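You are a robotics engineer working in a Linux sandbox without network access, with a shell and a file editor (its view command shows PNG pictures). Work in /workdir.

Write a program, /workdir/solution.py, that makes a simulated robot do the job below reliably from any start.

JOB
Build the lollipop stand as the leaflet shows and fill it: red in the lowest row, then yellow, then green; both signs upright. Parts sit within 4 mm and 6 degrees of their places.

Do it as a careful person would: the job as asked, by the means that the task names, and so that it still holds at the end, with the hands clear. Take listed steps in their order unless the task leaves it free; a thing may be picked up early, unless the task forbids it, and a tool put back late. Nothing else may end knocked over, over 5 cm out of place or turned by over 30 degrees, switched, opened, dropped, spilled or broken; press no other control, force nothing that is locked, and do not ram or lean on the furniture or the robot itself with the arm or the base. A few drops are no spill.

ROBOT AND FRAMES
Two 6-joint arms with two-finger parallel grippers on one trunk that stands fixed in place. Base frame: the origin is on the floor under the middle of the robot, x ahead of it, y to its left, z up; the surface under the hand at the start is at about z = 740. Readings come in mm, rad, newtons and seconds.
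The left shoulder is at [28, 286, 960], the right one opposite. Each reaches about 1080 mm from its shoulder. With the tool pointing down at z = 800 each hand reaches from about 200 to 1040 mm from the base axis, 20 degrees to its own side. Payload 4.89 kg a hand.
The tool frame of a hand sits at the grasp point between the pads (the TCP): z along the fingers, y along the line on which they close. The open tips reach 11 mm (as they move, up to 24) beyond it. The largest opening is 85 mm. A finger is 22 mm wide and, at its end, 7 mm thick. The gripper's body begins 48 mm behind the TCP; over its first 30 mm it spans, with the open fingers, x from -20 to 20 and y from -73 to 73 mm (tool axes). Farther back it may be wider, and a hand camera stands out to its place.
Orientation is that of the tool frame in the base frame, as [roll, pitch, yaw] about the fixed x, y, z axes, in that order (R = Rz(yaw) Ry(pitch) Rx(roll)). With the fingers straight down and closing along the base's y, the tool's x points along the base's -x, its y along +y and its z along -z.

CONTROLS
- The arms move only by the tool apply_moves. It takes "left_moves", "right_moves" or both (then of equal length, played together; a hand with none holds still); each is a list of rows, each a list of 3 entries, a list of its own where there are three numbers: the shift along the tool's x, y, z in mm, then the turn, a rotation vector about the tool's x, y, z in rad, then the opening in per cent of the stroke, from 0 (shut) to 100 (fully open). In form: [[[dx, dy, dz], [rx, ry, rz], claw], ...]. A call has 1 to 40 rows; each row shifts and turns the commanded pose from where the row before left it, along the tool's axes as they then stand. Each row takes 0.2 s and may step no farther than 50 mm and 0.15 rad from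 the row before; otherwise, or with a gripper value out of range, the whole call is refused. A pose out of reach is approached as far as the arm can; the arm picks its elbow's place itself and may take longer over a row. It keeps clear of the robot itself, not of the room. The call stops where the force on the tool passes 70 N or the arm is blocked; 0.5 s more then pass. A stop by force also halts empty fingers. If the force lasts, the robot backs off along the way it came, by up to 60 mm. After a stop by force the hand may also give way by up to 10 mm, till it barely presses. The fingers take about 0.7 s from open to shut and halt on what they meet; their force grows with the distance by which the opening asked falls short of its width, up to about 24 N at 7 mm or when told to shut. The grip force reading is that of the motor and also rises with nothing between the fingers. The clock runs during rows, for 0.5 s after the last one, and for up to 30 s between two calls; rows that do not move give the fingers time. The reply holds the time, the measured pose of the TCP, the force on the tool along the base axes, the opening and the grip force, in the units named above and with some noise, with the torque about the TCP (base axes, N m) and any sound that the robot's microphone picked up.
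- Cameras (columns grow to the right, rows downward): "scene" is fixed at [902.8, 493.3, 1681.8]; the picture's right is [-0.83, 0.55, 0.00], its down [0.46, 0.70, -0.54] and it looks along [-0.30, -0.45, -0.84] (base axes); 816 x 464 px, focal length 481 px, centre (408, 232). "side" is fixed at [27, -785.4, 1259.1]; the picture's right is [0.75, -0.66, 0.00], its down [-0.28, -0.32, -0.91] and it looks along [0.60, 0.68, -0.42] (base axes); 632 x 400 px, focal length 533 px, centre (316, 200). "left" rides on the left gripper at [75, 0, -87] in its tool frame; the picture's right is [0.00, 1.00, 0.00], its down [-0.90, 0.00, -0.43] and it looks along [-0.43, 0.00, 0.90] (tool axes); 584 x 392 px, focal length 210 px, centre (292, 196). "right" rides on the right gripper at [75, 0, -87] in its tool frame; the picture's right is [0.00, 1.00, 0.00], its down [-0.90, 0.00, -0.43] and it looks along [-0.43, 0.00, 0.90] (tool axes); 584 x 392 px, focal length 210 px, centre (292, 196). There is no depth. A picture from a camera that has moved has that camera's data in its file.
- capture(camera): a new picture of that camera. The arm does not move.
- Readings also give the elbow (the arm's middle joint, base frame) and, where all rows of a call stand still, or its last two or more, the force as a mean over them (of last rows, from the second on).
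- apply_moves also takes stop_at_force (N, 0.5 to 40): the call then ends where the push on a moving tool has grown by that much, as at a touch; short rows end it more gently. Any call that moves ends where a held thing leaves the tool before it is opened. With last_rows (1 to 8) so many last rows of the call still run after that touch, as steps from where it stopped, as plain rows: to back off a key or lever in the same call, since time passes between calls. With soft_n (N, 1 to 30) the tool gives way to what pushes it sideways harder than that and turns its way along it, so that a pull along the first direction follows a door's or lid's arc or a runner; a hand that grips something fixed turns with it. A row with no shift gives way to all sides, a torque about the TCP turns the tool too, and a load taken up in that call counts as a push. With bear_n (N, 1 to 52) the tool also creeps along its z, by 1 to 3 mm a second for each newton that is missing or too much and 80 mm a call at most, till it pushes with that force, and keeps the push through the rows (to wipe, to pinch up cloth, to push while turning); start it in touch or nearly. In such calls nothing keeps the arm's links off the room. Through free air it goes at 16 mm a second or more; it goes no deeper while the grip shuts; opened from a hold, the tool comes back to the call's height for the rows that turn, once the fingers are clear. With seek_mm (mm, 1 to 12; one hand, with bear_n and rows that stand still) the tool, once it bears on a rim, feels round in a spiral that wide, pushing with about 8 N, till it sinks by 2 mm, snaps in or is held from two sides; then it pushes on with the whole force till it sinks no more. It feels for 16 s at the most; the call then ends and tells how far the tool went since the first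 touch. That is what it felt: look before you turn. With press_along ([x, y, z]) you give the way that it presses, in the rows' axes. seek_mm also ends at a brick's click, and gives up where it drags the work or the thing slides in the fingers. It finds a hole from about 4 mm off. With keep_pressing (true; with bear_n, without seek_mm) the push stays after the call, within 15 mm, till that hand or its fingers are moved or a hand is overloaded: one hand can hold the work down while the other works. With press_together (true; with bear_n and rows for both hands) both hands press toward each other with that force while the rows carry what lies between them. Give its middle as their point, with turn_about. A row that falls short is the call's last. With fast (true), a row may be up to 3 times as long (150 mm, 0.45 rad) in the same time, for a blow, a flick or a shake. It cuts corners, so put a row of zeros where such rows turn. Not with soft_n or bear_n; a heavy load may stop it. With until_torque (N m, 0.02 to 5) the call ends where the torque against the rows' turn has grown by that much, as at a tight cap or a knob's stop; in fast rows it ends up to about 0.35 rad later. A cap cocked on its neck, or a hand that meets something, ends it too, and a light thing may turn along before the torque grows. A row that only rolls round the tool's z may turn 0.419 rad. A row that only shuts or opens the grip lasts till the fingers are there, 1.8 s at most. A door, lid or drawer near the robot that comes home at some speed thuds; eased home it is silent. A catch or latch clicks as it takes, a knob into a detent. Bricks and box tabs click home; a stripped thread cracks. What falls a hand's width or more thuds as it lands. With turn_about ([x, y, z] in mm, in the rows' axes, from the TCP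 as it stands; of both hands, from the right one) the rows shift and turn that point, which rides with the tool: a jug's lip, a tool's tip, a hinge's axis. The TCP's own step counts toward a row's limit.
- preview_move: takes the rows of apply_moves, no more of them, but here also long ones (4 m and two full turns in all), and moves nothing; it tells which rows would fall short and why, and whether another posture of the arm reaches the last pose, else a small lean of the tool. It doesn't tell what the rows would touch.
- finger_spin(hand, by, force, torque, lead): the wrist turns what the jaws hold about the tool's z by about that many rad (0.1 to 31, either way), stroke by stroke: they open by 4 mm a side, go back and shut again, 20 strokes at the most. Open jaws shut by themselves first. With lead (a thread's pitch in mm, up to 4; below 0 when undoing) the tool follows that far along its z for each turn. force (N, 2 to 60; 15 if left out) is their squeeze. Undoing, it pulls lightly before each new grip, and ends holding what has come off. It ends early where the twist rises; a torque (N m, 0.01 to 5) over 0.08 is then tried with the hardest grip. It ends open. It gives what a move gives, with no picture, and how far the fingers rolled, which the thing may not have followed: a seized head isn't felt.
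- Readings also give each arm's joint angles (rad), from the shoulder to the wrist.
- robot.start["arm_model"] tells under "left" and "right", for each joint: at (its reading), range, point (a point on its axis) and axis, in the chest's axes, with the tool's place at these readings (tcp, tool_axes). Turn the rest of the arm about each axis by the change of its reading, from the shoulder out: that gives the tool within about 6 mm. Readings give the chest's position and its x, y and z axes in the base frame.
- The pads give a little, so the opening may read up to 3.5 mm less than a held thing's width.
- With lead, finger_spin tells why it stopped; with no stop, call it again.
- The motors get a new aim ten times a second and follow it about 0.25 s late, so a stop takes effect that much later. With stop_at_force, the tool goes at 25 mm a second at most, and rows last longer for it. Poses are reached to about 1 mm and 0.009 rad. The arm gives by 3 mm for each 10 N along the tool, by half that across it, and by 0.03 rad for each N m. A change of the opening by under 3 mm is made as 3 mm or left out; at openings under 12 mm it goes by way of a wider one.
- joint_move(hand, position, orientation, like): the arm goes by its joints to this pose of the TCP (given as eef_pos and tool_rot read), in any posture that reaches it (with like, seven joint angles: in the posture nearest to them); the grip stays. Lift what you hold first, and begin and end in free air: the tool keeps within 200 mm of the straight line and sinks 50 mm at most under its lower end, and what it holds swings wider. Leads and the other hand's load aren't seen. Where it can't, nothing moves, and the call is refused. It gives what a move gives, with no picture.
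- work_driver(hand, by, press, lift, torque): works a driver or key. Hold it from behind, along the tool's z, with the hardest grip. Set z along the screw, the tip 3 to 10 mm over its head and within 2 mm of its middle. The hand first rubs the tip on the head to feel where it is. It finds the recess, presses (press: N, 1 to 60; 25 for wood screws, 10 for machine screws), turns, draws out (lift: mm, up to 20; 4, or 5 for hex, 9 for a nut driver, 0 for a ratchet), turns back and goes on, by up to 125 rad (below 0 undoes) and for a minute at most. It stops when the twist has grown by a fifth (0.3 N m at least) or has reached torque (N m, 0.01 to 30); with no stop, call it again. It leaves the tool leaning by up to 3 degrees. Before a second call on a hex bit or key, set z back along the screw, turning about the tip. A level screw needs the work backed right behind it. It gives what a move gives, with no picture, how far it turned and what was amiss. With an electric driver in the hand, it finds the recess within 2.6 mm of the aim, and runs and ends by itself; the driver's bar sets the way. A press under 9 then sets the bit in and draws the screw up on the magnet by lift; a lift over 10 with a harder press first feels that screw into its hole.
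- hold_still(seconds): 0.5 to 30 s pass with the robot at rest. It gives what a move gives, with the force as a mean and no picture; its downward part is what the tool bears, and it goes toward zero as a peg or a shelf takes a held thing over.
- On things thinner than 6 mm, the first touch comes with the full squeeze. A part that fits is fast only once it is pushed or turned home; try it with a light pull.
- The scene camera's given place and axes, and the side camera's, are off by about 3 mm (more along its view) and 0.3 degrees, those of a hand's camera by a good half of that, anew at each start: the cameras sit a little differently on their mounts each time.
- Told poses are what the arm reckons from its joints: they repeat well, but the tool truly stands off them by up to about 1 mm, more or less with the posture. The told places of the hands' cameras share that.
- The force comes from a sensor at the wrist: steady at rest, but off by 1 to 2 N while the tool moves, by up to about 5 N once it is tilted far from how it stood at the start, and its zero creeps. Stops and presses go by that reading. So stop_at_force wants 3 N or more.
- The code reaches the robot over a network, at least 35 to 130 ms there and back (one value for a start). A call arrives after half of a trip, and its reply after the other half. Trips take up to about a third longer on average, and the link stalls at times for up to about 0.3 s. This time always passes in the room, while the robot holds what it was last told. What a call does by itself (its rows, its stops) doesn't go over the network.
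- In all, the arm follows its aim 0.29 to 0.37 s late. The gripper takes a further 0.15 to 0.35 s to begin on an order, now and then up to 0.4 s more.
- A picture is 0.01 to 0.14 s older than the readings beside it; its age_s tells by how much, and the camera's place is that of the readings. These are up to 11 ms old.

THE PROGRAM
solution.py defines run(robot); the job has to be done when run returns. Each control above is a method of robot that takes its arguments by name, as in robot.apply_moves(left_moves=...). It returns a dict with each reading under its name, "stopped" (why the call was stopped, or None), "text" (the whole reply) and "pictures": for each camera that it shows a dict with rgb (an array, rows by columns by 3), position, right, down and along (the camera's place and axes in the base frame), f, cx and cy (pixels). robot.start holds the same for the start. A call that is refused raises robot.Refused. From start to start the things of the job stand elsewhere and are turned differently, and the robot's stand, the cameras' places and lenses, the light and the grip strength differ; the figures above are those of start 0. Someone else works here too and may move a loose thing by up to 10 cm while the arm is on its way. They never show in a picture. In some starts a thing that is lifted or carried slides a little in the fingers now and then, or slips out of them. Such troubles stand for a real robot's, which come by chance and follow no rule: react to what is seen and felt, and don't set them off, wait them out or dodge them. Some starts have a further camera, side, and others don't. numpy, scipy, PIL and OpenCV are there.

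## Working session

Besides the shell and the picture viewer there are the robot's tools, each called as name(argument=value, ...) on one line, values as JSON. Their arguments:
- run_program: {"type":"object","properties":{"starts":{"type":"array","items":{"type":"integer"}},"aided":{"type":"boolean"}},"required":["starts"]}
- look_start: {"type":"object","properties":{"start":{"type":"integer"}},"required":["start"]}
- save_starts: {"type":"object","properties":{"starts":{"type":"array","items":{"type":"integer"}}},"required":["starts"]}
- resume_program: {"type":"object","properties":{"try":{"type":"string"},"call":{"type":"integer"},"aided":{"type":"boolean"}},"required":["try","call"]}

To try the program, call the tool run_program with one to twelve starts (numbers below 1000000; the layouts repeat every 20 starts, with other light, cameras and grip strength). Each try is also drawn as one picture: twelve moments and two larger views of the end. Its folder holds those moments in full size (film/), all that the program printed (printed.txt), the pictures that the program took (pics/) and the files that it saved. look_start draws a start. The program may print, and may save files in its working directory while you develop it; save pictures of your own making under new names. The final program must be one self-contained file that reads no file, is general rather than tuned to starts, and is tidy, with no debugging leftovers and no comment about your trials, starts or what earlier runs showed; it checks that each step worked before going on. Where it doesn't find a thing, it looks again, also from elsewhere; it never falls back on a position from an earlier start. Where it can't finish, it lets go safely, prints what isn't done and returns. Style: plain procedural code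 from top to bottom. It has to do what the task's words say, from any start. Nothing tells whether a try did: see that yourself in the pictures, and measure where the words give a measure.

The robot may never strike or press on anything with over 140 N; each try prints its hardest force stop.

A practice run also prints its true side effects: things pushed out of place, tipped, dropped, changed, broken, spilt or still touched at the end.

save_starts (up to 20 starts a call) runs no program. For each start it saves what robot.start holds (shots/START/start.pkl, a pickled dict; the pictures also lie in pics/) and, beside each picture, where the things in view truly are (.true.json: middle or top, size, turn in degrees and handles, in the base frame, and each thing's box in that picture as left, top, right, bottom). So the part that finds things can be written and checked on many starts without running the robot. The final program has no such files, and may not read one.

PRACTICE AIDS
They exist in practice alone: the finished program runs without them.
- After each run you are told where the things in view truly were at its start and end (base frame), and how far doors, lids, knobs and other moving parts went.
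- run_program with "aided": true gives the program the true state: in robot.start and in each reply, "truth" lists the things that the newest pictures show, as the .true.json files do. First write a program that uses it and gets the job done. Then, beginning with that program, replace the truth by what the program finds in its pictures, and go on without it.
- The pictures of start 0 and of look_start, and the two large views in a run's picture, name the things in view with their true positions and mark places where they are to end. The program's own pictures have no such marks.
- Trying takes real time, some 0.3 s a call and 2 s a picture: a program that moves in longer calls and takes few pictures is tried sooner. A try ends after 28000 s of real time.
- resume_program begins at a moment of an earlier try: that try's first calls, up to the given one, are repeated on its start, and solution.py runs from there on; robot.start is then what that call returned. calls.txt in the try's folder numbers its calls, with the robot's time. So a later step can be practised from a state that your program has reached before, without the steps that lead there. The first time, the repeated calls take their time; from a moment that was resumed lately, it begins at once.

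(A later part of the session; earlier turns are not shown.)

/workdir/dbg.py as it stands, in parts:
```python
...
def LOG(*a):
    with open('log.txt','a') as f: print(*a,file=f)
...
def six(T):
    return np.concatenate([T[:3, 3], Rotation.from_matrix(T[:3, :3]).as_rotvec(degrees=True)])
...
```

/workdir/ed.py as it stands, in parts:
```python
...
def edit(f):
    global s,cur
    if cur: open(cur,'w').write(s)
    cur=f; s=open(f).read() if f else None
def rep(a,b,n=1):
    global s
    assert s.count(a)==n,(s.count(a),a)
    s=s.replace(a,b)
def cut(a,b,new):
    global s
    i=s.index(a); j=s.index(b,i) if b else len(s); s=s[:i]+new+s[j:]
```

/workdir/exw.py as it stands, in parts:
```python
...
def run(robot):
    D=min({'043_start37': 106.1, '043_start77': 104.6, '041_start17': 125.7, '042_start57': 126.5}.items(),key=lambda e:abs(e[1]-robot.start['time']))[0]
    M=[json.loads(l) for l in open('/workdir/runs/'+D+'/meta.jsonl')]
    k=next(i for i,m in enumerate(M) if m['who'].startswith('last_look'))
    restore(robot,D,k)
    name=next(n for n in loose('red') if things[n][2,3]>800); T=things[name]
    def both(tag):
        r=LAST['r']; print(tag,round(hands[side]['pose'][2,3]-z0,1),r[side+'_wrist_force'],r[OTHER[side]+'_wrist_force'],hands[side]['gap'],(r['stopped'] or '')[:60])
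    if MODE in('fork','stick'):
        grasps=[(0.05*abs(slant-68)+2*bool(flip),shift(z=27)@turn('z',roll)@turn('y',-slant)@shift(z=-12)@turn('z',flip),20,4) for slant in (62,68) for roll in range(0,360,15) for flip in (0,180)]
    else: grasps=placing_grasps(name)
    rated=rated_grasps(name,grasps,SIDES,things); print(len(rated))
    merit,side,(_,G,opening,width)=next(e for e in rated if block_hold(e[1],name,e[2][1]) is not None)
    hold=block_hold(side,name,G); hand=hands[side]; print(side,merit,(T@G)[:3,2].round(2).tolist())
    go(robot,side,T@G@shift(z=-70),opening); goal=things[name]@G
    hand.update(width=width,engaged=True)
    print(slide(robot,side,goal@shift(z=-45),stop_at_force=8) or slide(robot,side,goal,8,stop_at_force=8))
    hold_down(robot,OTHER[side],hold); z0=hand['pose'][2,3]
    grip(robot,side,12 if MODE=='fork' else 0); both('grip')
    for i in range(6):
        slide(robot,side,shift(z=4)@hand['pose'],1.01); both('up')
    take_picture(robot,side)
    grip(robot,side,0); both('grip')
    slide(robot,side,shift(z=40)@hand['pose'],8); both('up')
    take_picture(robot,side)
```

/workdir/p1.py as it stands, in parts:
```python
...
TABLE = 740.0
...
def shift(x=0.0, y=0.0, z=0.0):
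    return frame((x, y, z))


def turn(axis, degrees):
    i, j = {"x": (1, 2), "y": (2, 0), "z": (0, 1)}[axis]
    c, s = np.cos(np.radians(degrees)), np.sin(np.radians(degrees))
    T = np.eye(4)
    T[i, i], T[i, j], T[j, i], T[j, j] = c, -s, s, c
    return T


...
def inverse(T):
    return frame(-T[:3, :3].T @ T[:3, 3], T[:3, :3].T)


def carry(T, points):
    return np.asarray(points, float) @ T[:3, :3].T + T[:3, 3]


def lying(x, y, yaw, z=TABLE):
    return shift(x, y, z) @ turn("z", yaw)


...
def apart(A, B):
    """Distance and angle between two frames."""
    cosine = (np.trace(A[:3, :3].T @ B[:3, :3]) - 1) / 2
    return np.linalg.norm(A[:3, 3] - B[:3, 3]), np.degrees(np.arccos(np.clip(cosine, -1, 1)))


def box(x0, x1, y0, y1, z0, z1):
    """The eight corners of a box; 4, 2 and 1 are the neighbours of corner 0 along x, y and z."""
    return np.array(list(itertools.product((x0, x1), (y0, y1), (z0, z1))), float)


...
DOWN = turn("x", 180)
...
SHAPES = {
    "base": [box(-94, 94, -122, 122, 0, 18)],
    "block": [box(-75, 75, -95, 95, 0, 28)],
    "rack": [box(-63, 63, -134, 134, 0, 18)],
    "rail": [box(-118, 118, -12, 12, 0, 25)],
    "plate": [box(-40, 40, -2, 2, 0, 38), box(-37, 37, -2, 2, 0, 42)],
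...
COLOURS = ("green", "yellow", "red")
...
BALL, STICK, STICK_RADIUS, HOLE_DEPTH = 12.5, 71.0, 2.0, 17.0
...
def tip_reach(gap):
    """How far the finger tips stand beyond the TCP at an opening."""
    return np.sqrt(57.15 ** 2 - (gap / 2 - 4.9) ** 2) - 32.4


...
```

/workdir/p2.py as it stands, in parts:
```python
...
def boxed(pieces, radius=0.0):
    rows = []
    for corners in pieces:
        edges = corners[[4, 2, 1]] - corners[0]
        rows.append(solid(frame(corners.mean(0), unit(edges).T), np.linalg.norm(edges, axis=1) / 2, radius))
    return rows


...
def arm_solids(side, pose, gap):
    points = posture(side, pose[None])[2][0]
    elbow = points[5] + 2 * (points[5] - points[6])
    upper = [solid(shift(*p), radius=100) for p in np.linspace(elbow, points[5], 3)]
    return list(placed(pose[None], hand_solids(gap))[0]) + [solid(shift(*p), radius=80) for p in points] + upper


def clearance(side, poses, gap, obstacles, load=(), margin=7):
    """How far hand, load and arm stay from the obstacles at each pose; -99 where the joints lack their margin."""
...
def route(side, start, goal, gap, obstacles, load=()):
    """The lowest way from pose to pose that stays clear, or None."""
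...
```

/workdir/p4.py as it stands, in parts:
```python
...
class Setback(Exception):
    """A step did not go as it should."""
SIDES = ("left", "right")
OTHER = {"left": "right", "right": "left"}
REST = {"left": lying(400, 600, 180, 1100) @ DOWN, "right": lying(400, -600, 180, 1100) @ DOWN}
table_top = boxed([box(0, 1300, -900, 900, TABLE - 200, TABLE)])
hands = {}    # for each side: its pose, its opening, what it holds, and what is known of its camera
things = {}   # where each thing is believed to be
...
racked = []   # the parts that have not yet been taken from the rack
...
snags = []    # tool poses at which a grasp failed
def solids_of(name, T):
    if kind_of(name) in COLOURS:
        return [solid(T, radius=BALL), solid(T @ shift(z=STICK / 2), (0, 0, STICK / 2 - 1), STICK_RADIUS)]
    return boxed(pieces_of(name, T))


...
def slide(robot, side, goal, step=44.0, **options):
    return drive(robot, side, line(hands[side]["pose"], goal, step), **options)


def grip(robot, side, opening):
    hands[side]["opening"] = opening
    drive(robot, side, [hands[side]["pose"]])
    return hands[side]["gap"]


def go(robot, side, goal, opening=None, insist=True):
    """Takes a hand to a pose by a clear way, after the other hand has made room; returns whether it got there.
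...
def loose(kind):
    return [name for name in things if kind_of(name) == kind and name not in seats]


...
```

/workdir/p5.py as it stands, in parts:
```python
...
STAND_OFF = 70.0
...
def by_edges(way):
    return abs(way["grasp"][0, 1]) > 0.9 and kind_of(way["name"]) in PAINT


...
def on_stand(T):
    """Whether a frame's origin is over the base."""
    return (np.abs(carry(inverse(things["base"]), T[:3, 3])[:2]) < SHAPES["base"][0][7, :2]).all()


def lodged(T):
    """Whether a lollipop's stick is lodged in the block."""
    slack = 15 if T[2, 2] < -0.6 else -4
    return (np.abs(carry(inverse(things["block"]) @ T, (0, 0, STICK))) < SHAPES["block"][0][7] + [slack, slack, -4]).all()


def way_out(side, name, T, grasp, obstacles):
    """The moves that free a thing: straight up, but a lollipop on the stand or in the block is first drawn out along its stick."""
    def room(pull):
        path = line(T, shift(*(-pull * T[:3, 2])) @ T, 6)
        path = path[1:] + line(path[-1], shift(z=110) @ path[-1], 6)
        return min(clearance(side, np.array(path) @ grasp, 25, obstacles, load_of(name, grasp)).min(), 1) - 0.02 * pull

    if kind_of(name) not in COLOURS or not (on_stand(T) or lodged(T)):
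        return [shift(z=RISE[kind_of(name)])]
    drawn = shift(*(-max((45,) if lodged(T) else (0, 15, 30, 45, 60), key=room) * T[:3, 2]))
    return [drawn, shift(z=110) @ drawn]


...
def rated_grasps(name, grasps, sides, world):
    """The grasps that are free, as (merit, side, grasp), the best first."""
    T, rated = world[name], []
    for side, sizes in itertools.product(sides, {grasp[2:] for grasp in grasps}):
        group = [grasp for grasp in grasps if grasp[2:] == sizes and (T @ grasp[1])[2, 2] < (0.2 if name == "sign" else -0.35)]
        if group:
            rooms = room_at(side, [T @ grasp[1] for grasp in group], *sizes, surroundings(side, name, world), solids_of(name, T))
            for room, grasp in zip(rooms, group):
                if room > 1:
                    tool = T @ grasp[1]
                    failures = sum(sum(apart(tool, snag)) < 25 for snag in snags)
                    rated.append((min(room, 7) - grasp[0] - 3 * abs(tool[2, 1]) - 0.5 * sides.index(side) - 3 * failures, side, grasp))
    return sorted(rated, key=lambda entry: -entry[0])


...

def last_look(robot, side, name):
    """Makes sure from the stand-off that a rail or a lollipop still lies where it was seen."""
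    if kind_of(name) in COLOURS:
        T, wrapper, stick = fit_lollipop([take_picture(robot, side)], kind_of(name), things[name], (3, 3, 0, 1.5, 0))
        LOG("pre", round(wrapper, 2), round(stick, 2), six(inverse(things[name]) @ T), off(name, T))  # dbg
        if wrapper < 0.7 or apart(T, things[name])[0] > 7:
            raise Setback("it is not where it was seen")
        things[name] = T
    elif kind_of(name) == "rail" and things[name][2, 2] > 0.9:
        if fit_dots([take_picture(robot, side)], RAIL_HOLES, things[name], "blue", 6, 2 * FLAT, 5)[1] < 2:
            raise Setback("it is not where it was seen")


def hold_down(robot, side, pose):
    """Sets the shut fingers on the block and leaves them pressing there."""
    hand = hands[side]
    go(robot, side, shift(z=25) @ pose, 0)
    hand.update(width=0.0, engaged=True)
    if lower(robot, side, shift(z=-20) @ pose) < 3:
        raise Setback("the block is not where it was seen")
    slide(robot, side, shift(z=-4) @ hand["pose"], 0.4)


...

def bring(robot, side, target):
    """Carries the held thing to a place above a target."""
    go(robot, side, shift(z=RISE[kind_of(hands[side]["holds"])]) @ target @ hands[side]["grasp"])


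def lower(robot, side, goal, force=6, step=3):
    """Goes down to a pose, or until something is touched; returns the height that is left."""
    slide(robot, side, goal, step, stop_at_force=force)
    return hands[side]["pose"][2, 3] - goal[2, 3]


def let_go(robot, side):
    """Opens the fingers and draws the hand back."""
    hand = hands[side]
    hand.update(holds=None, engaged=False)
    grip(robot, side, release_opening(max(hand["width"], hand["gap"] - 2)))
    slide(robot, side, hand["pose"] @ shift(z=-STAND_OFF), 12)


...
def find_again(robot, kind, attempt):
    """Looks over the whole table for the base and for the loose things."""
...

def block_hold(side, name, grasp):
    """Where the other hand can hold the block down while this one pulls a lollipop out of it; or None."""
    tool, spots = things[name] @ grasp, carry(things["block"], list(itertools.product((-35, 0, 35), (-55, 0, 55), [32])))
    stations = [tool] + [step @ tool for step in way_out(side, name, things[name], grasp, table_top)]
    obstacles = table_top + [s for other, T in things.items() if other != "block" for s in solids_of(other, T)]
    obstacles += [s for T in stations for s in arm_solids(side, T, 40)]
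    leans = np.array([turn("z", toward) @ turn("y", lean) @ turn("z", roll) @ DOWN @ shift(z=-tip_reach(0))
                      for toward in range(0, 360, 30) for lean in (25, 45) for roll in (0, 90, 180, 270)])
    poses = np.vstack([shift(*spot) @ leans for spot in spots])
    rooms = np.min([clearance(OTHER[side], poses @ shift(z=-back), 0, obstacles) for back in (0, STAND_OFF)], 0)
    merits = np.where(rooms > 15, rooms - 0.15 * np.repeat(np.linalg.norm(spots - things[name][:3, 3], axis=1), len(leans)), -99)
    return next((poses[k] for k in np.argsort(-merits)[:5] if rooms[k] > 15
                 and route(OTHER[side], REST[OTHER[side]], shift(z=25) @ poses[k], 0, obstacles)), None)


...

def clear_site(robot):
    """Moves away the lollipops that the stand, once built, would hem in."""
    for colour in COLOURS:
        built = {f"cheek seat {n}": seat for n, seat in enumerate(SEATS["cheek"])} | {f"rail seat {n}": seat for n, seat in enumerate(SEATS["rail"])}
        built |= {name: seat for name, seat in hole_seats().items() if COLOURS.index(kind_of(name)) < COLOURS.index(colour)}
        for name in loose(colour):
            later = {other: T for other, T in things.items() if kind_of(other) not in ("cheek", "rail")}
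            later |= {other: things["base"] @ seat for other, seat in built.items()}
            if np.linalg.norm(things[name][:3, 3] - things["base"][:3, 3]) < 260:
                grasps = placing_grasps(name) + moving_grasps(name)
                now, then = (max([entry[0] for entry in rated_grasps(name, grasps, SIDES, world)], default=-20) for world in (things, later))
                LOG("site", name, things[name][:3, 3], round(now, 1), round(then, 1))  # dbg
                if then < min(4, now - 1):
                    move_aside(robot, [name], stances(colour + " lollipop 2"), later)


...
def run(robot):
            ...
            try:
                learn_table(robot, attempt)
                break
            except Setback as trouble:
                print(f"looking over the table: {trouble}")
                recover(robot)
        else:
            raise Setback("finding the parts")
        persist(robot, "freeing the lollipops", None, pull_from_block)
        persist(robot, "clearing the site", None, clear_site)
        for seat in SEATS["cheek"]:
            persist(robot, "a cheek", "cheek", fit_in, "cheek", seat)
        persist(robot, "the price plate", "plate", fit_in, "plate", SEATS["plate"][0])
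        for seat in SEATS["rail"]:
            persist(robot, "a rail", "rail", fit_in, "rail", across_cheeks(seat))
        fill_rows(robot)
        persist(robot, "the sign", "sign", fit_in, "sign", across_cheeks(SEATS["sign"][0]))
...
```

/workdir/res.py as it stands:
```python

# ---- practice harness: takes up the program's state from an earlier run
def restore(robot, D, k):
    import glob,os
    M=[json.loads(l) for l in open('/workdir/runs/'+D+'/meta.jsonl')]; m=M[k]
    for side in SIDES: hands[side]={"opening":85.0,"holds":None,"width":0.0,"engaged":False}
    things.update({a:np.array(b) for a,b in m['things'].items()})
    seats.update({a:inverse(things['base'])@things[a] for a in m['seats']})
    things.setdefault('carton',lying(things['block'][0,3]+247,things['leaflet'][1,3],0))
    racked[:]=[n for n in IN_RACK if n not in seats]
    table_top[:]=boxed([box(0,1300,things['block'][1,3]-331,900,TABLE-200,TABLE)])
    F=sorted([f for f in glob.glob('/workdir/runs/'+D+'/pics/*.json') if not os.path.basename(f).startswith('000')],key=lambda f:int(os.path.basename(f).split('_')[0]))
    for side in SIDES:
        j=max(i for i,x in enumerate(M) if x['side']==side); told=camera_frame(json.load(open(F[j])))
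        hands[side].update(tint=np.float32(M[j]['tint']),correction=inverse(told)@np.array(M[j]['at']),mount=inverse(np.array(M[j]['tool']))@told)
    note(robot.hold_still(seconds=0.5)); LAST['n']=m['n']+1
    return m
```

```bash
cd /workdir && cat p2.py | sed -n 1,173p && sed -n 36,102p p4.py && cat build.sh final.sh
```

```text
# ---------------------------------------------------------------- reach and clearance
# A solid is a row of 16 numbers: middle, axes, half sizes, and a radius by which the box is rounded out.

JOINT_RANGE = np.array([[-170, 61], [-95, 112], [7, 159], [-66, 271], [18, 147], [-175, 175]])
SHOULDER = np.array([60.0, -420.0, 960.0])
MIRROR = {"right": np.array([1.0, 1.0, 1.0]), "left": np.array([1.0, -1.0, 1.0])}


def solid(T, half=(0, 0, 0), radius=0.0):
    return np.concatenate([T[:3, 3], T[:3, :3].ravel(), half, [radius]])


def boxed(pieces, radius=0.0):
    rows = []
    for corners in pieces:
        edges = corners[[4, 2, 1]] - corners[0]
        rows.append(solid(frame(corners.mean(0), unit(edges).T), np.linalg.norm(edges, axis=1) / 2, radius))
    return rows


def corners_of(body):
    half = body[12:15] + body[15]
    return carry(frame(body[:3], body[3:12].reshape(3, 3)), box(*np.ravel([-half, half], "F")))


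def placed(poses, solids):
    """Solids carried along by each of some frames: an array of poses by solids by 16."""
    solids, R = np.asarray(solids), poses[:, None, :3, :3]
    middle = (R @ solids[:, :3, None])[..., 0] + poses[:, None, :3, 3]
    axes = (R @ solids[:, 3:12].reshape(-1, 3, 3)).reshape(len(poses), -1, 9)
    return np.concatenate([middle, axes, np.broadcast_to(solids[:, 12:], middle.shape[:2] + (4,))], -1)


def separation(a, b):
    """A lower bound of the distance within each pair of solids; below zero where they overlap."""
    Ra, Rb = a[:, 3:12].reshape(-1, 3, 3), b[:, 3:12].reshape(-1, 3, 3)
    R = Ra.transpose(0, 2, 1) @ Rb
    t = np.einsum("nij,ni->nj", Ra, b[:, :3] - a[:, :3])
    back = np.einsum("nij,ni->nj", R, t)
    own, other = np.broadcast_to(np.eye(3), R.shape), R.transpose(0, 2, 1)
    nearest = [t - np.clip(t, -a[:, 12:15], a[:, 12:15]), np.einsum("nij,nj->ni", R, back - np.clip(back, -b[:, 12:15], b[:, 12:15]))]
    axes = np.concatenate([own, other, np.cross(own[:, :, None], other[:, None]).reshape(-1, 9, 3), np.stack(nearest, 1)], 1)
    length = np.linalg.norm(axes, axis=-1)
    gaps = np.abs(axes @ t[..., None]) - np.abs(axes) @ a[:, 12:15, None] - np.abs(axes @ R) @ b[:, 12:15, None]
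    return np.where(length > 1e-6, gaps[..., 0] / (length + 1e-12), -99).max(1) - a[:, 15] - b[:, 15]


def nearness(moving, obstacles, far=30.0):
    """For each set of moving solids, the least distance to the obstacles, counted up to far."""
    obstacles = np.asarray(obstacles)
    flat = moving.reshape(-1, 16)
    size = np.linalg.norm(flat[:, 12:15], axis=1) + flat[:, 15] + far
    least, pairs = np.full(len(flat), far), []
    for k, obstacle in enumerate(obstacles):
        local = np.abs((flat[:, :3] - obstacle[:3]) @ obstacle[3:12].reshape(3, 3)) - obstacle[12:15]
        near = np.flatnonzero((np.maximum(local, 0) ** 2).sum(1) < (size + obstacle[15]) ** 2)
        pairs.append(np.stack([near, np.full(len(near), k)]))
    pairs = np.hstack(pairs)
    for i, k in np.array_split(pairs, pairs.shape[1] // 4000 + 1, axis=1):
        np.minimum.at(least, i, separation(flat[i], obstacles[k]))
    return least.reshape(moving.shape[:2]).min(1)


def posture(side, poses):
    """The arm's joint angles at each tool pose, the degrees it has to spare there, and points along its links."""
    z, x = poses[:, :3, 2] * MIRROR[side], poses[:, :3, 0] * MIRROR[side]
    wrist = poses[:, :3, 3] * MIRROR[side] - 242.1 * z - SHOULDER
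    radius = np.hypot(wrist[:, 0], wrist[:, 1])
    pan = np.arctan2(wrist[:, 1], wrist[:, 0]) - np.arcsin(133.8 / np.maximum(radius, 134))
    ahead = np.stack([np.cos(pan), np.sin(pan), 0 * pan], -1)
    across = np.cross(UP, ahead)
    link = unit(np.cross(z, across) + 1e-9)
    forearm_end = wrist - 100 * link
    out, up = (forearm_end * ahead).sum(1), forearm_end[:, 2]
    cosine = np.clip((out ** 2 + up ** 2 - 425 ** 2 - 392 ** 2) / (2 * 425 * 392), -1, 1)
    elbow = np.arccos(cosine)
    lift = np.arctan2(out, up) - np.arctan2(392 * np.sin(elbow), 425 + 392 * cosine)
    pitch = lift + elbow - np.arctan2(-link[:, 2], (link * ahead).sum(1))
    roll = np.arctan2((x * np.cross(link, z)).sum(1), -(x * link).sum(1))
    joints = np.degrees(np.stack([pan, lift, elbow, pitch, np.arccos(np.clip((z * across).sum(1), -1, 1)), roll], -1))
    spare = np.column_stack([joints - JOINT_RANGE[:, 0], JOINT_RANGE[:, 1] - joints, (radius - 210) / 8]).min(1)
    elbow_at = 425 * (np.sin(lift)[:, None] * ahead + np.cos(lift)[:, None] * UP)
    forearm = [elbow_at + share * (forearm_end - 127 * across - elbow_at) for share in (0.4, 0.6, 0.8, 1.0)]
    points = np.stack([wrist + 55 * z, wrist, wrist - 25 * z, forearm_end, forearm_end - 60 * across] + forearm, 1)
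    return joints, spare, (points + SHOULDER) * MIRROR[side]


def tool_pose(side, joints):
    pan, lift, elbow, pitch, tilt, roll = np.radians(joints)
    ahead = np.array([np.cos(pan), np.sin(pan), 0.0])
    across = np.cross(UP, ahead)
    upper, fore, link = (np.sin(a) * ahead + np.cos(a) * UP for a in (lift, lift + elbow, lift + elbow - pitch + np.pi / 2))
    z = np.cos(tilt) * across + np.sin(tilt) * np.cross(across, link)
    x = np.sin(roll) * np.cross(link, z) - np.cos(roll) * link
    position = SHOULDER + 425 * upper + 392 * fore + 133.8 * across + 100 * link + 242.1 * z
    position, x, z = np.array([position, x, z]) * MIRROR[side]
    return frame(position, np.array([x, np.cross(z, x), z]).T)


def hand_solids(gap):
    """The hand in its tool frame; the farther from the finger tips, the more margin is built in."""
    face, tip = gap / 2, tip_reach(gap)
    solids = boxed([box(-20, 20, -70, 70, -92, -50), box(-57, -30, -23, 23, -123, -83), box(38, 105, -22, 22, -125, -82)], 2)
    solids.append(solid(shift(z=-150), (12, 12, 34), 29))
    for side in (1, -1):
        flip = [1, side, 1]
        solids += boxed([box(-11, 11, face, face + 7.5, tip - 38, tip) * flip, box(-7, 7, face, face + 12.5, tip - 38, tip - 5) * flip])
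        solids += boxed([box(-14, 14, face - 2, face + 31, -36, tip - 38) * flip, box(-19, 19, 8, face / 2 + 52, -50, -34) * flip], 1)
    return solids


def arm_solids(side, pose, gap):
    points = posture(side, pose[None])[2][0]
    elbow = points[5] + 2 * (points[5] - points[6])
    upper = [solid(shift(*p), radius=100) for p in np.linspace(elbow, points[5], 3)]
    return list(placed(pose[None], hand_solids(gap))[0]) + [solid(shift(*p), radius=80) for p in points] + upper


def clearance(side, poses, gap, obstacles, load=(), margin=7):
    """How far hand, load and arm stay from the obstacles at each pose; -99 where the joints lack their margin."""
    poses = np.asarray(poses)
    _, spare, points = posture(side, poses)
    reached, result = spare > margin, np.full(len(poses), -99.0)
    if reached.any():
        arm = np.tile(solid(np.eye(4), radius=58), (reached.sum(), points.shape[1], 1))
        arm[..., :3] = points[reached]
        result[reached] = nearness(np.hstack([placed(poses[reached], hand_solids(gap) + list(load)), arm]), obstacles)
    return result


def line(A, B, step=44.0, step_angle=7.5):
    """Poses from A (left out) straight to B."""
    swing = Rotation.from_matrix(B[:3, :3] @ A[:3, :3].T).as_rotvec(degrees=True)
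    n = int(max(apart(A, B)[0] / step, np.linalg.norm(swing) / step_angle)) + 1
    return [frame(A[:3, 3] + share * (B[:3, 3] - A[:3, 3]), (nudge([0, 0, 0, *(share * swing)]) @ A)[:3, :3])
            for share in np.arange(1, n + 1) / n]


def sweep(side, A, B, step=44.0, step_angle=7.5):
    """Poses from A (left out) to B, with the joints turning evenly."""
    first, last = posture(side, np.array([A, B]))[0]
    coarse = [tool_pose(side, joints) for joints in np.linspace(first, last, 7)]
    longest = np.max([np.divide(apart(S, T), (step, step_angle)) for S, T in zip(coarse, coarse[1:])])
    return [tool_pose(side, joints) for joints in np.linspace(first, last, int(6 * longest) + 2)[1:]]


def raised(side, T, height):
    """A pose lifted to a height, and drawn toward the shoulder or away from it as far as the arm needs."""
    inward = unit((SHOULDER * MIRROR[side] - T[:3, 3]) * [1, 1, 0])
    poses = np.array([shift(*(inward * d + UP * (height - T[2, 3]))) @ T for d in sorted(range(-160, 300, 20), key=abs)])
    joints, spare, _ = posture(side, poses)
    good = (spare > 3) & (joints[:, 2] > 24)
    return poses[np.argmax(good)] if height > T[2, 3] and good.any() else T


def route(side, start, goal, gap, obstacles, load=()):
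    """The lowest way from pose to pose that stays clear, or None."""
    ends = clearance(side, [start, goal], gap, obstacles, load, -99) - 2
    if ends[1] < -4:
        return None
    margin = min(posture(side, start[None])[1][0], 3) - 2
    for height, move in itertools.product((0, 860, 920, 980, 1040, 1100, 1160), (line, lambda *poses: sweep(side, *poses))):
        A, B = raised(side, start, height), raised(side, goal, height)
        up, across, down = [start] + line(start, A, 15), move(A, B, 15, 4), line(B, goal, 15)
        poses = np.array(up + across + down)
        if np.abs(np.diff(posture(side, poses)[0], axis=0)).max() < 20:
            growing = [min(ends + 0.04 * np.array([sum(apart(T, A)), sum(apart(T, B))])) for T in across]
            needed = np.minimum(15, [ends[0]] * len(up) + growing + [ends[1]] * len(down))
            if (clearance(side, poses, gap, obstacles, load, margin) > needed).all():
                way = line(start, A) + move(A, B) + line(B, goal)
                return [T for T, before in zip(way, [start] + way) if sum(apart(T, before)) > 0.01] or [goal]
    return None
    sags = (0, 25) if kind_of(name) in PAINT and abs(grasp[1, 1]) > 0.9 else (0,)
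    return [s for sag in sags for s in solids_of(name, inverse(grasp) @ shift(z=-sag))]


def note(reply):
    for side, hand in hands.items():
        hand["pose"] = frame(reply[side + "_eef_pos"], Rotation.from_euler("xyz", reply[side + "_tool_rot"]).as_matrix())
        hand["gap"] = reply[side + "_finger_gap"]
        if hand["holds"]:
            things[hand["holds"]] = hand["pose"] @ inverse(hand["grasp"])


def drive(robot, side, poses, **options):
    """Leads a hand through poses; returns why it was stopped, or None."""
    hand = hands[side]
    poses = [T for before, after in zip([hand["pose"]] + poses, poses) for T in line(before, after, 49, 8.4)]
    for first in range(0, len(poses), 40):
        rows, aim = [], hand["pose"]
        for T in poses[first:first + 40]:
            step, aim = inverse(aim) @ T, T
            rows.append([step[:3, 3].tolist(), Rotation.from_matrix(step[:3, :3]).as_rotvec().tolist(), hand["opening"] / 0.85])
        reply = robot.apply_moves(**{side + "_moves": rows}, **options)
        note(reply)
        log(side, len(rows), options, reply, aim)  # dbg
        if hand["holds"] and hand["opening"] == 0 and hand["gap"] < hand["width"] - 2.5:
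            things[hand["holds"]], hand["holds"] = hand["taken_from"], None
            raise Setback("it slipped out of the fingers")
        if reply["stopped"]:
            return reply["stopped"]
    return None


def slide(robot, side, goal, step=44.0, **options):
    return drive(robot, side, line(hands[side]["pose"], goal, step), **options)


def grip(robot, side, opening):
    hands[side]["opening"] = opening
    drive(robot, side, [hands[side]["pose"]])
    return hands[side]["gap"]


def go(robot, side, goal, opening=None, insist=True):
    """Takes a hand to a pose by a clear way, after the other hand has made room; returns whether it got there.

    The fingers narrow before the move and widen after it, so that the hand keeps the shape the way was checked for.
    """
    hand, other = hands[side], hands[OTHER[side]]
    if goal is not REST[side] and not other["engaged"] and apart(other["pose"], REST[OTHER[side]])[0] > 15:
        go(robot, OTHER[side], REST[OTHER[side]], 85)
    if opening is not None and opening < hand["opening"]:
        grip(robot, side, opening)
    load = load_of(hand["holds"], hand["grasp"]) if hand["holds"] else ()
    way = route(side, hand["pose"], goal, hand["gap"], table_top + surroundings(side, hand["holds"]), load)
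    if way is None:
        raise Setback("there is no clear way")
    stop = drive(robot, side, way)
    if not stop and 1.5 < sum(apart(hand["pose"], goal)) < 25:
        stop = slide(robot, side, goal)
    there = sum(apart(hand["pose"], goal)) < 6
    if stop or insist and not there:
        raise Setback(f"the arm did not get there ({stop or 'out of reach'})")
    if there and opening is not None and opening > hand["opening"]:
        grip(robot, side, opening)
    return there


#!/bin/bash
# build.sh file... : concatenates
cat "$@" > /workdir/solution.py && python -m py_compile /workdir/solution.py
#!/bin/bash
# final.sh : the clean build
cd /workdir; cat p1.py p2.py p3.py p4.py p5.py | grep -v '# dbg$' > solution.py && python -m py_compile solution.py && python -m pyflakes solution.py 2>/dev/null; grep -n 'LOG\|snap(\|six(' solution.py; wc solution.py
```

```bash
cd /workdir && export OMP_NUM_THREADS=1 && cat > t19.py <<'EOF'
import json,numpy as np
src=''.join(open(f).read() for f in ('p1.py','p2.py','p3.py','dbg.py','p4.py','p5.py'))
src=src.replace('(0.2 if name == "sign" else -0.35)','0.2')
exec(src)
for D in ('043_start37','043_start77','041_start17','042_start57'):
    M=[json.loads(l) for l in open('runs/'+D+'/meta.jsonl')]
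    m=next(m for m in M if m['who'].startswith('last_look'))
    things.clear(); things.update({a:np.array(b) for a,b in m['things'].items()})
    things.setdefault('carton',lying(things['block'][0,3]+247,things['leaflet'][1,3],0))
    table_top[:]=boxed([box(0,1300,things['block'][1,3]-331,900,TABLE-200,TABLE)])
    for side in SIDES: hands[side]={"opening":85.0,"holds":None,"width":0.0,"engaged":False,"pose":REST[side],"gap":85}
    name=next(n for n in loose('red') if things[n][2,3]>800); T=things[name]
    print(D,T[:3,3].round(0),T[:3,2].round(2),things['block'][:3,3].round(0),SHAPES['block'][0][7])
    for slant in (62,68,75,82,90,98):
        grasps=[(2*bool(flip),shift(z=27)@turn('z',roll)@turn('y',-slant)@shift(z=-12)@turn('z',flip),20,4) for roll in range(0,360,15) for flip in (0,180)]
        r=rated_grasps(name,grasps,SIDES,things)
        ok=[e for e in r[:10] if block_hold(e[1],name,e[2][1]) is not None]
        print(slant,len(r),[(round(e[0],1),e[1],(T@e[2][1])[:3,2].round(2).tolist()) for e in ok[:3]])
EOF
python t19.py
```

```text
043_start37 [ 686. -269.  821.] [ 0.  0. -1.] [ 613. -295.  740.] [75. 95. 28.]
62 23 [(np.float64(3.7), 'left', [-0.24, -0.84, -0.48]), (np.float64(3.2), 'right', [-0.41, 0.78, -0.48]), (np.float64(3.2), 'right', [-0.24, -0.84, -0.48])]
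68 6 [(np.float64(2.2), 'right', [-0.26, -0.89, -0.38]), (np.float64(2.2), 'right', [-0.43, 0.82, -0.38]), (np.float64(2.2), 'right', [0.04, 0.93, -0.37])]
75 0 []
82 0 []
90 0 []
98 0 []
043_start77 [ 685. -270.  822.] [ 0.  0. -1.] [ 613. -296.  740.] [75. 95. 28.]
62 22 [(np.float64(3.3), 'left', [-0.25, -0.84, -0.48]), (np.float64(3.3), 'right', [-0.41, 0.78, -0.47]), (np.float64(3.0), 'left', [-0.03, -0.88, -0.48])]
68 6 [(np.float64(2.7), 'left', [-0.03, -0.92, -0.38]), (np.float64(2.2), 'right', [-0.27, -0.88, -0.38]), (np.float64(2.2), 'right', [0.68, 0.64, -0.37])]
75 0 []
82 0 []
90 0 []
98 0 []
041_start17 [ 685. -270.  822.] [ 0.  0. -1.] [ 613. -296.  740.] [75. 95. 28.]
62 23 [(np.float64(3.3), 'left', [-0.25, -0.84, -0.47]), (np.float64(3.2), 'right', [-0.41, 0.78, -0.47]), (np.float64(2.8), 'left', [-0.02, -0.88, -0.47])]
68 6 [(np.float64(2.2), 'right', [0.68, 0.63, -0.36]), (np.float64(2.2), 'right', [-0.26, -0.89, -0.38]), (np.float64(2.2), 'right', [-0.43, 0.82, -0.38])]
75 0 []
82 0 []
90 0 []
98 0 []
042_start57 [ 684. -268.  821.] [ 0.1  0.  -1. ] [ 613. -295.  740.] [75. 95. 28.]
62 22 [(np.float64(3.7), 'left', [-0.23, -0.84, -0.5]), (np.float64(3.6), 'left', [-0.01, -0.87, -0.49]), (np.float64(3.2), 'right', [-0.23, -0.84, -0.5])]
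68 6 [(np.float64(2.6), 'left', [-0.47, -0.78, -0.41]), (np.float64(2.6), 'left', [-0.01, -0.92, -0.39]), (np.float64(2.1), 'right', [-0.25, -0.88, -0.4])]
75 0 []
82 0 []
90 0 []
98 0 []
```

```bash
cd /workdir; cat lg.sh lf.sh; ls runs | tail -30
```

```text
#!/bin/bash
# lg.sh rundir : log without moves and detections
grep -v '^   [.#]' runs/$1/log.txt | grep -v '^\(green\|red\|yellow\) \[' | grep -v '^\(leaflet\|block\|slot\|rail [01]\)'
#!/bin/bash
# lf.sh rundir : only the recovery story
./lg.sh $1 | grep -v '^\(base\|fit\|pre\|held\|rings\|swing\|hole\|stands\|site\|cal\|rack\|edge\|left\|doubt\|print\)' | grep -v '^hunt [a-z 0-9]* \[[^]]*\]$' | cut -c1-150
053_start210
053_start211
053_start212
053_start213
053_start214
053_start215
053_start216
053_start218
053_start219
054_start219
055_start216
056_start229
056_start230
056_start231
056_start232
056_start233
056_start234
056_start236
056_start237
056_start238
056_start239
057_start37
058_start77
059_start77
060_start77
061_start37
062_start17
063_start57
064_start57
065_start17
```

```bash
cd /workdir && mkdir -p old/c14 && cp p?.py old/c14/ && cat ed.py && python - <<'EOF'
exec(open('ed.py').read())
edit('p5.py')
cut('def lodged(T):','def way_out(','''def lodged(T):
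    """Whether a lollipop stands with its stick lodged in the block."""
    return T[2, 2] < -0.6 and (np.abs(carry(inverse(things["block"]) @ T, (0, 0, STICK))) < SHAPES["block"][0][7] + [15, 15, -4]).all()


''')
rep('but a lollipop on the stand or in the block is first','but a lollipop on the stand is first')
rep('not (on_stand(T) or lodged(T)):','not on_stand(T):')
rep('max((45,) if lodged(T) else (0, 15, 30, 45, 60), key=room)','max((0, 15, 30, 45, 60), key=room)')
cut('def hold_down(','def bring(','''def reach_in(robot, side, goal, width):
    """Slides the open fingers from the stand-off around a thing of some width."""
    hands[side].update(width=width, engaged=True)
    stop = slide(robot, side, goal @ shift(z=-45), stop_at_force=8) or slide(robot, side, goal, 8, stop_at_force=8)
    if stop and apart(hands[side]["pose"], goal)[0] > 4:
        raise Setback("the fingers met something on their way")


def take(robot, way):
    """Goes to a thing, grips it and lifts it clear."""
    side, name = way["side"], way["name"]
    LOG("way", side, name, round(way["merit"], 1), six(way["grasp"]), way["opening"], things[name][:3, 3])  # dbg
    hand = hands[side]
    snags.append(things[name] @ way["grasp"])
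    go(robot, side, snags[-1] @ shift(z=-STAND_OFF), way["opening"])
    last_look(robot, side, name)
    goal = things[name] @ way["grasp"]
    reach_in(robot, side, goal, way["width"])
    if by_edges(way):
        advance = tip_reach(way["width"]) - tip_reach(way["opening"])
        lower(robot, side, shift(z=-5 - advance) @ goal, 4, 1)
        slide(robot, side, hand["pose"] @ shift(z=-advance - 0.3))
    if abs(grip(robot, side, 0) - way["width"]) > 2.5:
        raise Setback("the fingers did not close on it")
    snags.pop()
    grasp = way["grasp"] @ shift(*(carry(inverse(goal), hand["pose"][:3, 3]) * [1, 0, 1]))
    hand.update(holds=name, grasp=grasp, taken_from=things[name])
    if name in racked:
        racked.remove(name)
    for pose in np.array(way["out"]) @ hand["pose"]:
        if slide(robot, side, pose, 8):
            raise Setback("it did not come free")


''')
cut('def block_hold(','def clear_site(','''def block_hold(side, tool):
    """Where the other hand can hold the block down while this one works at a pose; or None."""
    spots = carry(things["block"], list(itertools.product((-35, 0, 35), (-55, 0, 55), [32])))
    obstacles = table_top + [s for other, T in things.items() if other != "block" for s in solids_of(other, T)]
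    obstacles += [s for up in (0, 45) for s in arm_solids(side, shift(z=up) @ tool, 40)]
    leans = np.array([turn("z", toward) @ turn("y", lean) @ turn("z", roll) @ DOWN @ shift(z=-tip_reach(0))
                      for toward in range(0, 360, 30) for lean in (25, 45) for roll in (0, 90, 180, 270)])
    poses = np.vstack([shift(*spot) @ leans for spot in spots])
    rooms = np.min([clearance(OTHER[side], poses @ shift(z=-back), 0, obstacles) for back in (0, STAND_OFF)], 0)
    merits = np.where(rooms > 15, rooms - 0.15 * np.repeat(np.linalg.norm(spots - tool[:3, 3], axis=1), len(leans)), -99)
    return next((poses[k] for k in np.argsort(-merits)[:5] if rooms[k] > 15
                 and route(OTHER[side], REST[OTHER[side]], shift(z=25) @ poses[k], 0, obstacles)), None)


def hold_down(robot, side, pose):
    """Sets the shut fingers on the block and leaves them pressing there."""
    hand = hands[side]
    go(robot, side, shift(z=25) @ pose, 0)
    hand.update(width=0.0, engaged=True)
    if lower(robot, side, shift(z=-20) @ pose) < 3:
        raise Setback("the block is not where it was seen")
    slide(robot, side, shift(z=-4) @ hand["pose"], 0.4)


def prise_out(robot, name):
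    """Lifts a lodged lollipop by the ball with the fingers as a loose fork, which cannot jam it, while the other hand holds the block."""
    forks = [shift(z=27) @ turn("z", roll) @ turn("y", -slant) @ shift(z=-12) @ turn("z", flip)
             for slant in (62, 68) for roll in range(0, 360, 15) for flip in (0, 180)]
    for _, side, (_, G, opening, width) in rated_grasps(name, [(-(things[name] @ G)[1, 2], G, 20, 4) for G in forks], SIDES, things):
        goal = things[name] @ G
        hold = block_hold(side, goal)
        if hold is not None:
            break
    else:
        raise Setback("no grasp is free")
    LOG("fork", side, goal[:3, 2].round(2).tolist())  # dbg
    snags.append(goal)
    go(robot, side, goal @ shift(z=-STAND_OFF), opening)
    reach_in(robot, side, goal, width)
    hold_down(robot, OTHER[side], hold)
    grip(robot, side, 12)
    for _ in range(6):
        if slide(robot, side, shift(z=4) @ hands[side]["pose"], 1.01):
            raise Setback("it did not come free")
    slide(robot, OTHER[side], shift(z=25) @ hands[OTHER[side]]["pose"], 8)
    hands[OTHER[side]]["engaged"] = False
    let_go(robot, side)


def free_lollipops(robot):
    """Frees each lollipop that is lodged in the block."""
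    for _ in range(6):
        name = next((name for colour in COLOURS for name in loose(colour) if lodged(things[name])), None)
        if name is None:
            return
        prise_out(robot, name)
        find_again(robot, None, 0)
    raise Setback("one does not come out of the block")


''')
rep('None, pull_from_block)','None, free_lollipops)')
edit(None)
EOF
sed -i 's/pull_from_block/free_lollipops/' exl2.py && ./build.sh p1.py p2.py p3.py dbg.py p4.py p5.py res.py exl2.py && python -m pyflakes solution.py | head
```

```text
cur=None; s=None
def edit(f):
    global s,cur
    if cur: open(cur,'w').write(s)
    cur=f; s=open(f).read() if f else None
def rep(a,b,n=1):
    global s
    assert s.count(a)==n,(s.count(a),a)
    s=s.replace(a,b)
def cut(a,b,new):
    global s
    i=s.index(a); j=s.index(b,i) if b else len(s); s=s[:i]+new+s[j:]
python3.13: No module named pyflakes
```

resume_program(try="043_start37", call=47)

```text
start 37: the program ran to its end; ended at 314 s after 90 calls; force stops 0; side effects: none; picture: runs/066_start37/film.png
truly, at the start (base frame, mm): stand base middle [650.0, 29.0, 749.0], turned 176.0 degrees; stepped cheek middle [749.0, 361.0, 826.0], turned -95.0 degrees; stepped cheek middle [703.0, 366.0, 826.0], turned -95.0 degrees; price plate middle [692.0, 241.0, 767.0], turned -95.0 degrees; pink sign middle [789.0, 318.0, 793.0], turned -95.0 degrees; white rail middle [536.0, 334.0, 752.0], turned -102.0 degrees; strawberry lollipop middle [444.0, -109.0, 748.0], turned 121.0 degrees; strawberry lollipop middle [656.0, -463.0, 748.0], turned -42.0 degrees; strawberry lollipop middle [516.0, -261.0, 748.0], turned -1.0 degrees; strawberry lollipop middle [685.0, -269.0, 790.0], turned -109.0 degrees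; white rail middle [322.0, 70.0, 752.0], turned 113.0 degrees; lemon lollipop middle [713.0, -186.0, 748.0], turned -155.0 degrees; lemon lollipop middle [780.0, -147.0, 748.0], turned -15.0 degrees; lemon lollipop middle [625.0, -433.0, 748.0], turned -117.0 degrees; lemon lollipop middle [754.0, -278.0, 748.0], turned 115.0 degrees; white rail middle [634.0, 300.0, 752.0], turned -86.0 degrees
truly, at the end (base frame, mm): stand base middle [650.0, 29.0, 749.0], turned 176.0 degrees; stepped cheek middle [749.0, 361.0, 826.0], turned -95.0 degrees; stepped cheek middle [703.0, 366.0, 826.0], turned -95.0 degrees; price plate middle [692.0, 241.0, 767.0], turned -95.0 degrees; pink sign middle [789.0, 318.0, 793.0], turned -95.0 degrees; white rail middle [536.0, 334.0, 752.0], turned -102.0 degrees; strawberry lollipop middle [444.0, -109.0, 748.0], turned 121.0 degrees; strawberry lollipop middle [656.0, -463.0, 748.0], turned -42.0 degrees; strawberry lollipop middle [516.0, -261.0, 748.0], turned -1.0 degrees; strawberry lollipop middle [712.0, -234.0, 748.0], turned -1.0 degrees; white rail middle [322.0, 70.0, 752.0], turned 113.0 degrees; lemon lollipop middle [735.0, -171.0, 748.0], turned -112.0 degrees; lemon lollipop middle [780.0, -147.0, 748.0], turned -15.0 degrees; lemon lollipop middle [625.0, -433.0, 748.0], turned -117.0 degrees; lemon lollipop middle [760.0, -273.0, 748.0], turned 112.0 degrees; white rail middle [634.0, 300.0, 752.0], turned -86.0 degrees
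```

resume_program(try="043_start77", call=47)

```text
start 77: the program ran to its end; ended at 403 s after 137 calls; force stops 1, the hardest at 70 N; side effects: none; picture: runs/067_start77/film.png
truly, at the start (base frame, mm): stand base middle [650.0, 29.0, 749.0], turned 176.0 degrees; stepped cheek middle [749.0, 361.0, 826.0], turned -95.0 degrees; stepped cheek middle [703.0, 365.0, 826.0], turned -95.0 degrees; price plate middle [692.0, 241.0, 767.0], turned -95.0 degrees; pink sign middle [789.0, 317.0, 793.0], turned -95.0 degrees; white rail middle [536.0, 334.0, 752.0], turned -102.0 degrees; strawberry lollipop middle [444.0, -109.0, 748.0], turned 121.0 degrees; strawberry lollipop middle [656.0, -464.0, 748.0], turned -42.0 degrees; strawberry lollipop middle [516.0, -261.0, 748.0], turned -1.0 degrees; strawberry lollipop middle [685.0, -269.0, 790.0], turned -109.0 degrees; white rail middle [322.0, 70.0, 752.0], turned 113.0 degrees; lemon lollipop middle [713.0, -186.0, 748.0], turned -155.0 degrees; lemon lollipop middle [780.0, -148.0, 748.0], turned -15.0 degrees; lemon lollipop middle [624.0, -434.0, 748.0], turned -117.0 degrees; lemon lollipop middle [754.0, -278.0, 748.0], turned 115.0 degrees; white rail middle [634.0, 300.0, 752.0], turned -86.0 degrees
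truly, at the end (base frame, mm): stand base middle [650.0, 29.0, 749.0], turned 176.0 degrees; stepped cheek middle [749.0, 361.0, 826.0], turned -95.0 degrees; stepped cheek middle [703.0, 365.0, 826.0], turned -95.0 degrees; price plate middle [692.0, 241.0, 767.0], turned -95.0 degrees; pink sign middle [789.0, 317.0, 793.0], turned -95.0 degrees; white rail middle [536.0, 334.0, 752.0], turned -102.0 degrees; strawberry lollipop middle [444.0, -109.0, 748.0], turned 121.0 degrees; strawberry lollipop middle [656.0, -464.0, 748.0], turned -42.0 degrees; strawberry lollipop middle [516.0, -261.0, 748.0], turned -1.0 degrees; strawberry lollipop middle [702.0, -223.0, 770.0], turned 45.0 degrees; white rail middle [322.0, 70.0, 752.0], turned 113.0 degrees; lemon lollipop middle [713.0, -186.0, 748.0], turned -155.0 degrees; lemon lollipop middle [780.0, -148.0, 748.0], turned -15.0 degrees; lemon lollipop middle [624.0, -434.0, 748.0], turned -117.0 degrees; lemon lollipop middle [764.0, -269.0, 748.0], turned 107.0 degrees; white rail middle [634.0, 300.0, 752.0], turned -86.0 degrees
freeing the lollipops: it did not come free
```

resume_program(try="042_start57", call=54)

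```text
start 57: the program ran to its end; ended at 602 s after 209 calls; force stops 1, the hardest at 70 N; side effects: none; picture: runs/068_start57/film.png
truly, at the start (base frame, mm): stand base middle [650.0, 29.0, 749.0], turned 176.0 degrees; stepped cheek middle [749.0, 361.0, 826.0], turned -95.0 degrees; stepped cheek middle [703.0, 365.0, 826.0], turned -95.0 degrees; price plate middle [692.0, 241.0, 767.0], turned -95.0 degrees; pink sign middle [789.0, 317.0, 793.0], turned -95.0 degrees; white rail middle [536.0, 334.0, 752.0], turned -102.0 degrees; strawberry lollipop middle [444.0, -109.0, 748.0], turned 121.0 degrees; strawberry lollipop middle [656.0, -464.0, 748.0], turned -42.0 degrees; strawberry lollipop middle [516.0, -261.0, 748.0], turned -1.0 degrees; strawberry lollipop middle [685.0, -269.0, 790.0], turned -109.0 degrees; white rail middle [322.0, 70.0, 752.0], turned 113.0 degrees; lemon lollipop middle [713.0, -186.0, 748.0], turned -155.0 degrees; lemon lollipop middle [780.0, -148.0, 748.0], turned -15.0 degrees; lemon lollipop middle [624.0, -434.0, 748.0], turned -117.0 degrees; lemon lollipop middle [754.0, -278.0, 748.0], turned 115.0 degrees; white rail middle [634.0, 300.0, 752.0], turned -86.0 degrees
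truly, at the end (base frame, mm): stand base middle [650.0, 29.0, 749.0], turned 176.0 degrees; stepped cheek middle [749.0, 361.0, 826.0], turned -95.0 degrees; stepped cheek middle [703.0, 365.0, 826.0], turned -95.0 degrees; price plate middle [692.0, 241.0, 767.0], turned -95.0 degrees; pink sign middle [789.0, 317.0, 793.0], turned -95.0 degrees; white rail middle [536.0, 334.0, 752.0], turned -102.0 degrees; strawberry lollipop middle [444.0, -109.0, 748.0], turned 121.0 degrees; strawberry lollipop middle [656.0, -464.0, 748.0], turned -42.0 degrees; strawberry lollipop middle [516.0, -261.0, 748.0], turned -1.0 degrees; strawberry lollipop middle [683.0, -183.0, 790.0], turned -51.0 degrees; white rail middle [322.0, 70.0, 752.0], turned 113.0 degrees; lemon lollipop middle [715.0, -185.0, 748.0], turned -151.0 degrees; lemon lollipop middle [780.0, -148.0, 748.0], turned -15.0 degrees; lemon lollipop middle [624.0, -434.0, 748.0], turned -117.0 degrees; lemon lollipop middle [777.0, -246.0, 748.0], turned 66.0 degrees; white rail middle [634.0, 300.0, 752.0], turned -86.0 degrees
freeing the lollipops: it did not come free
```

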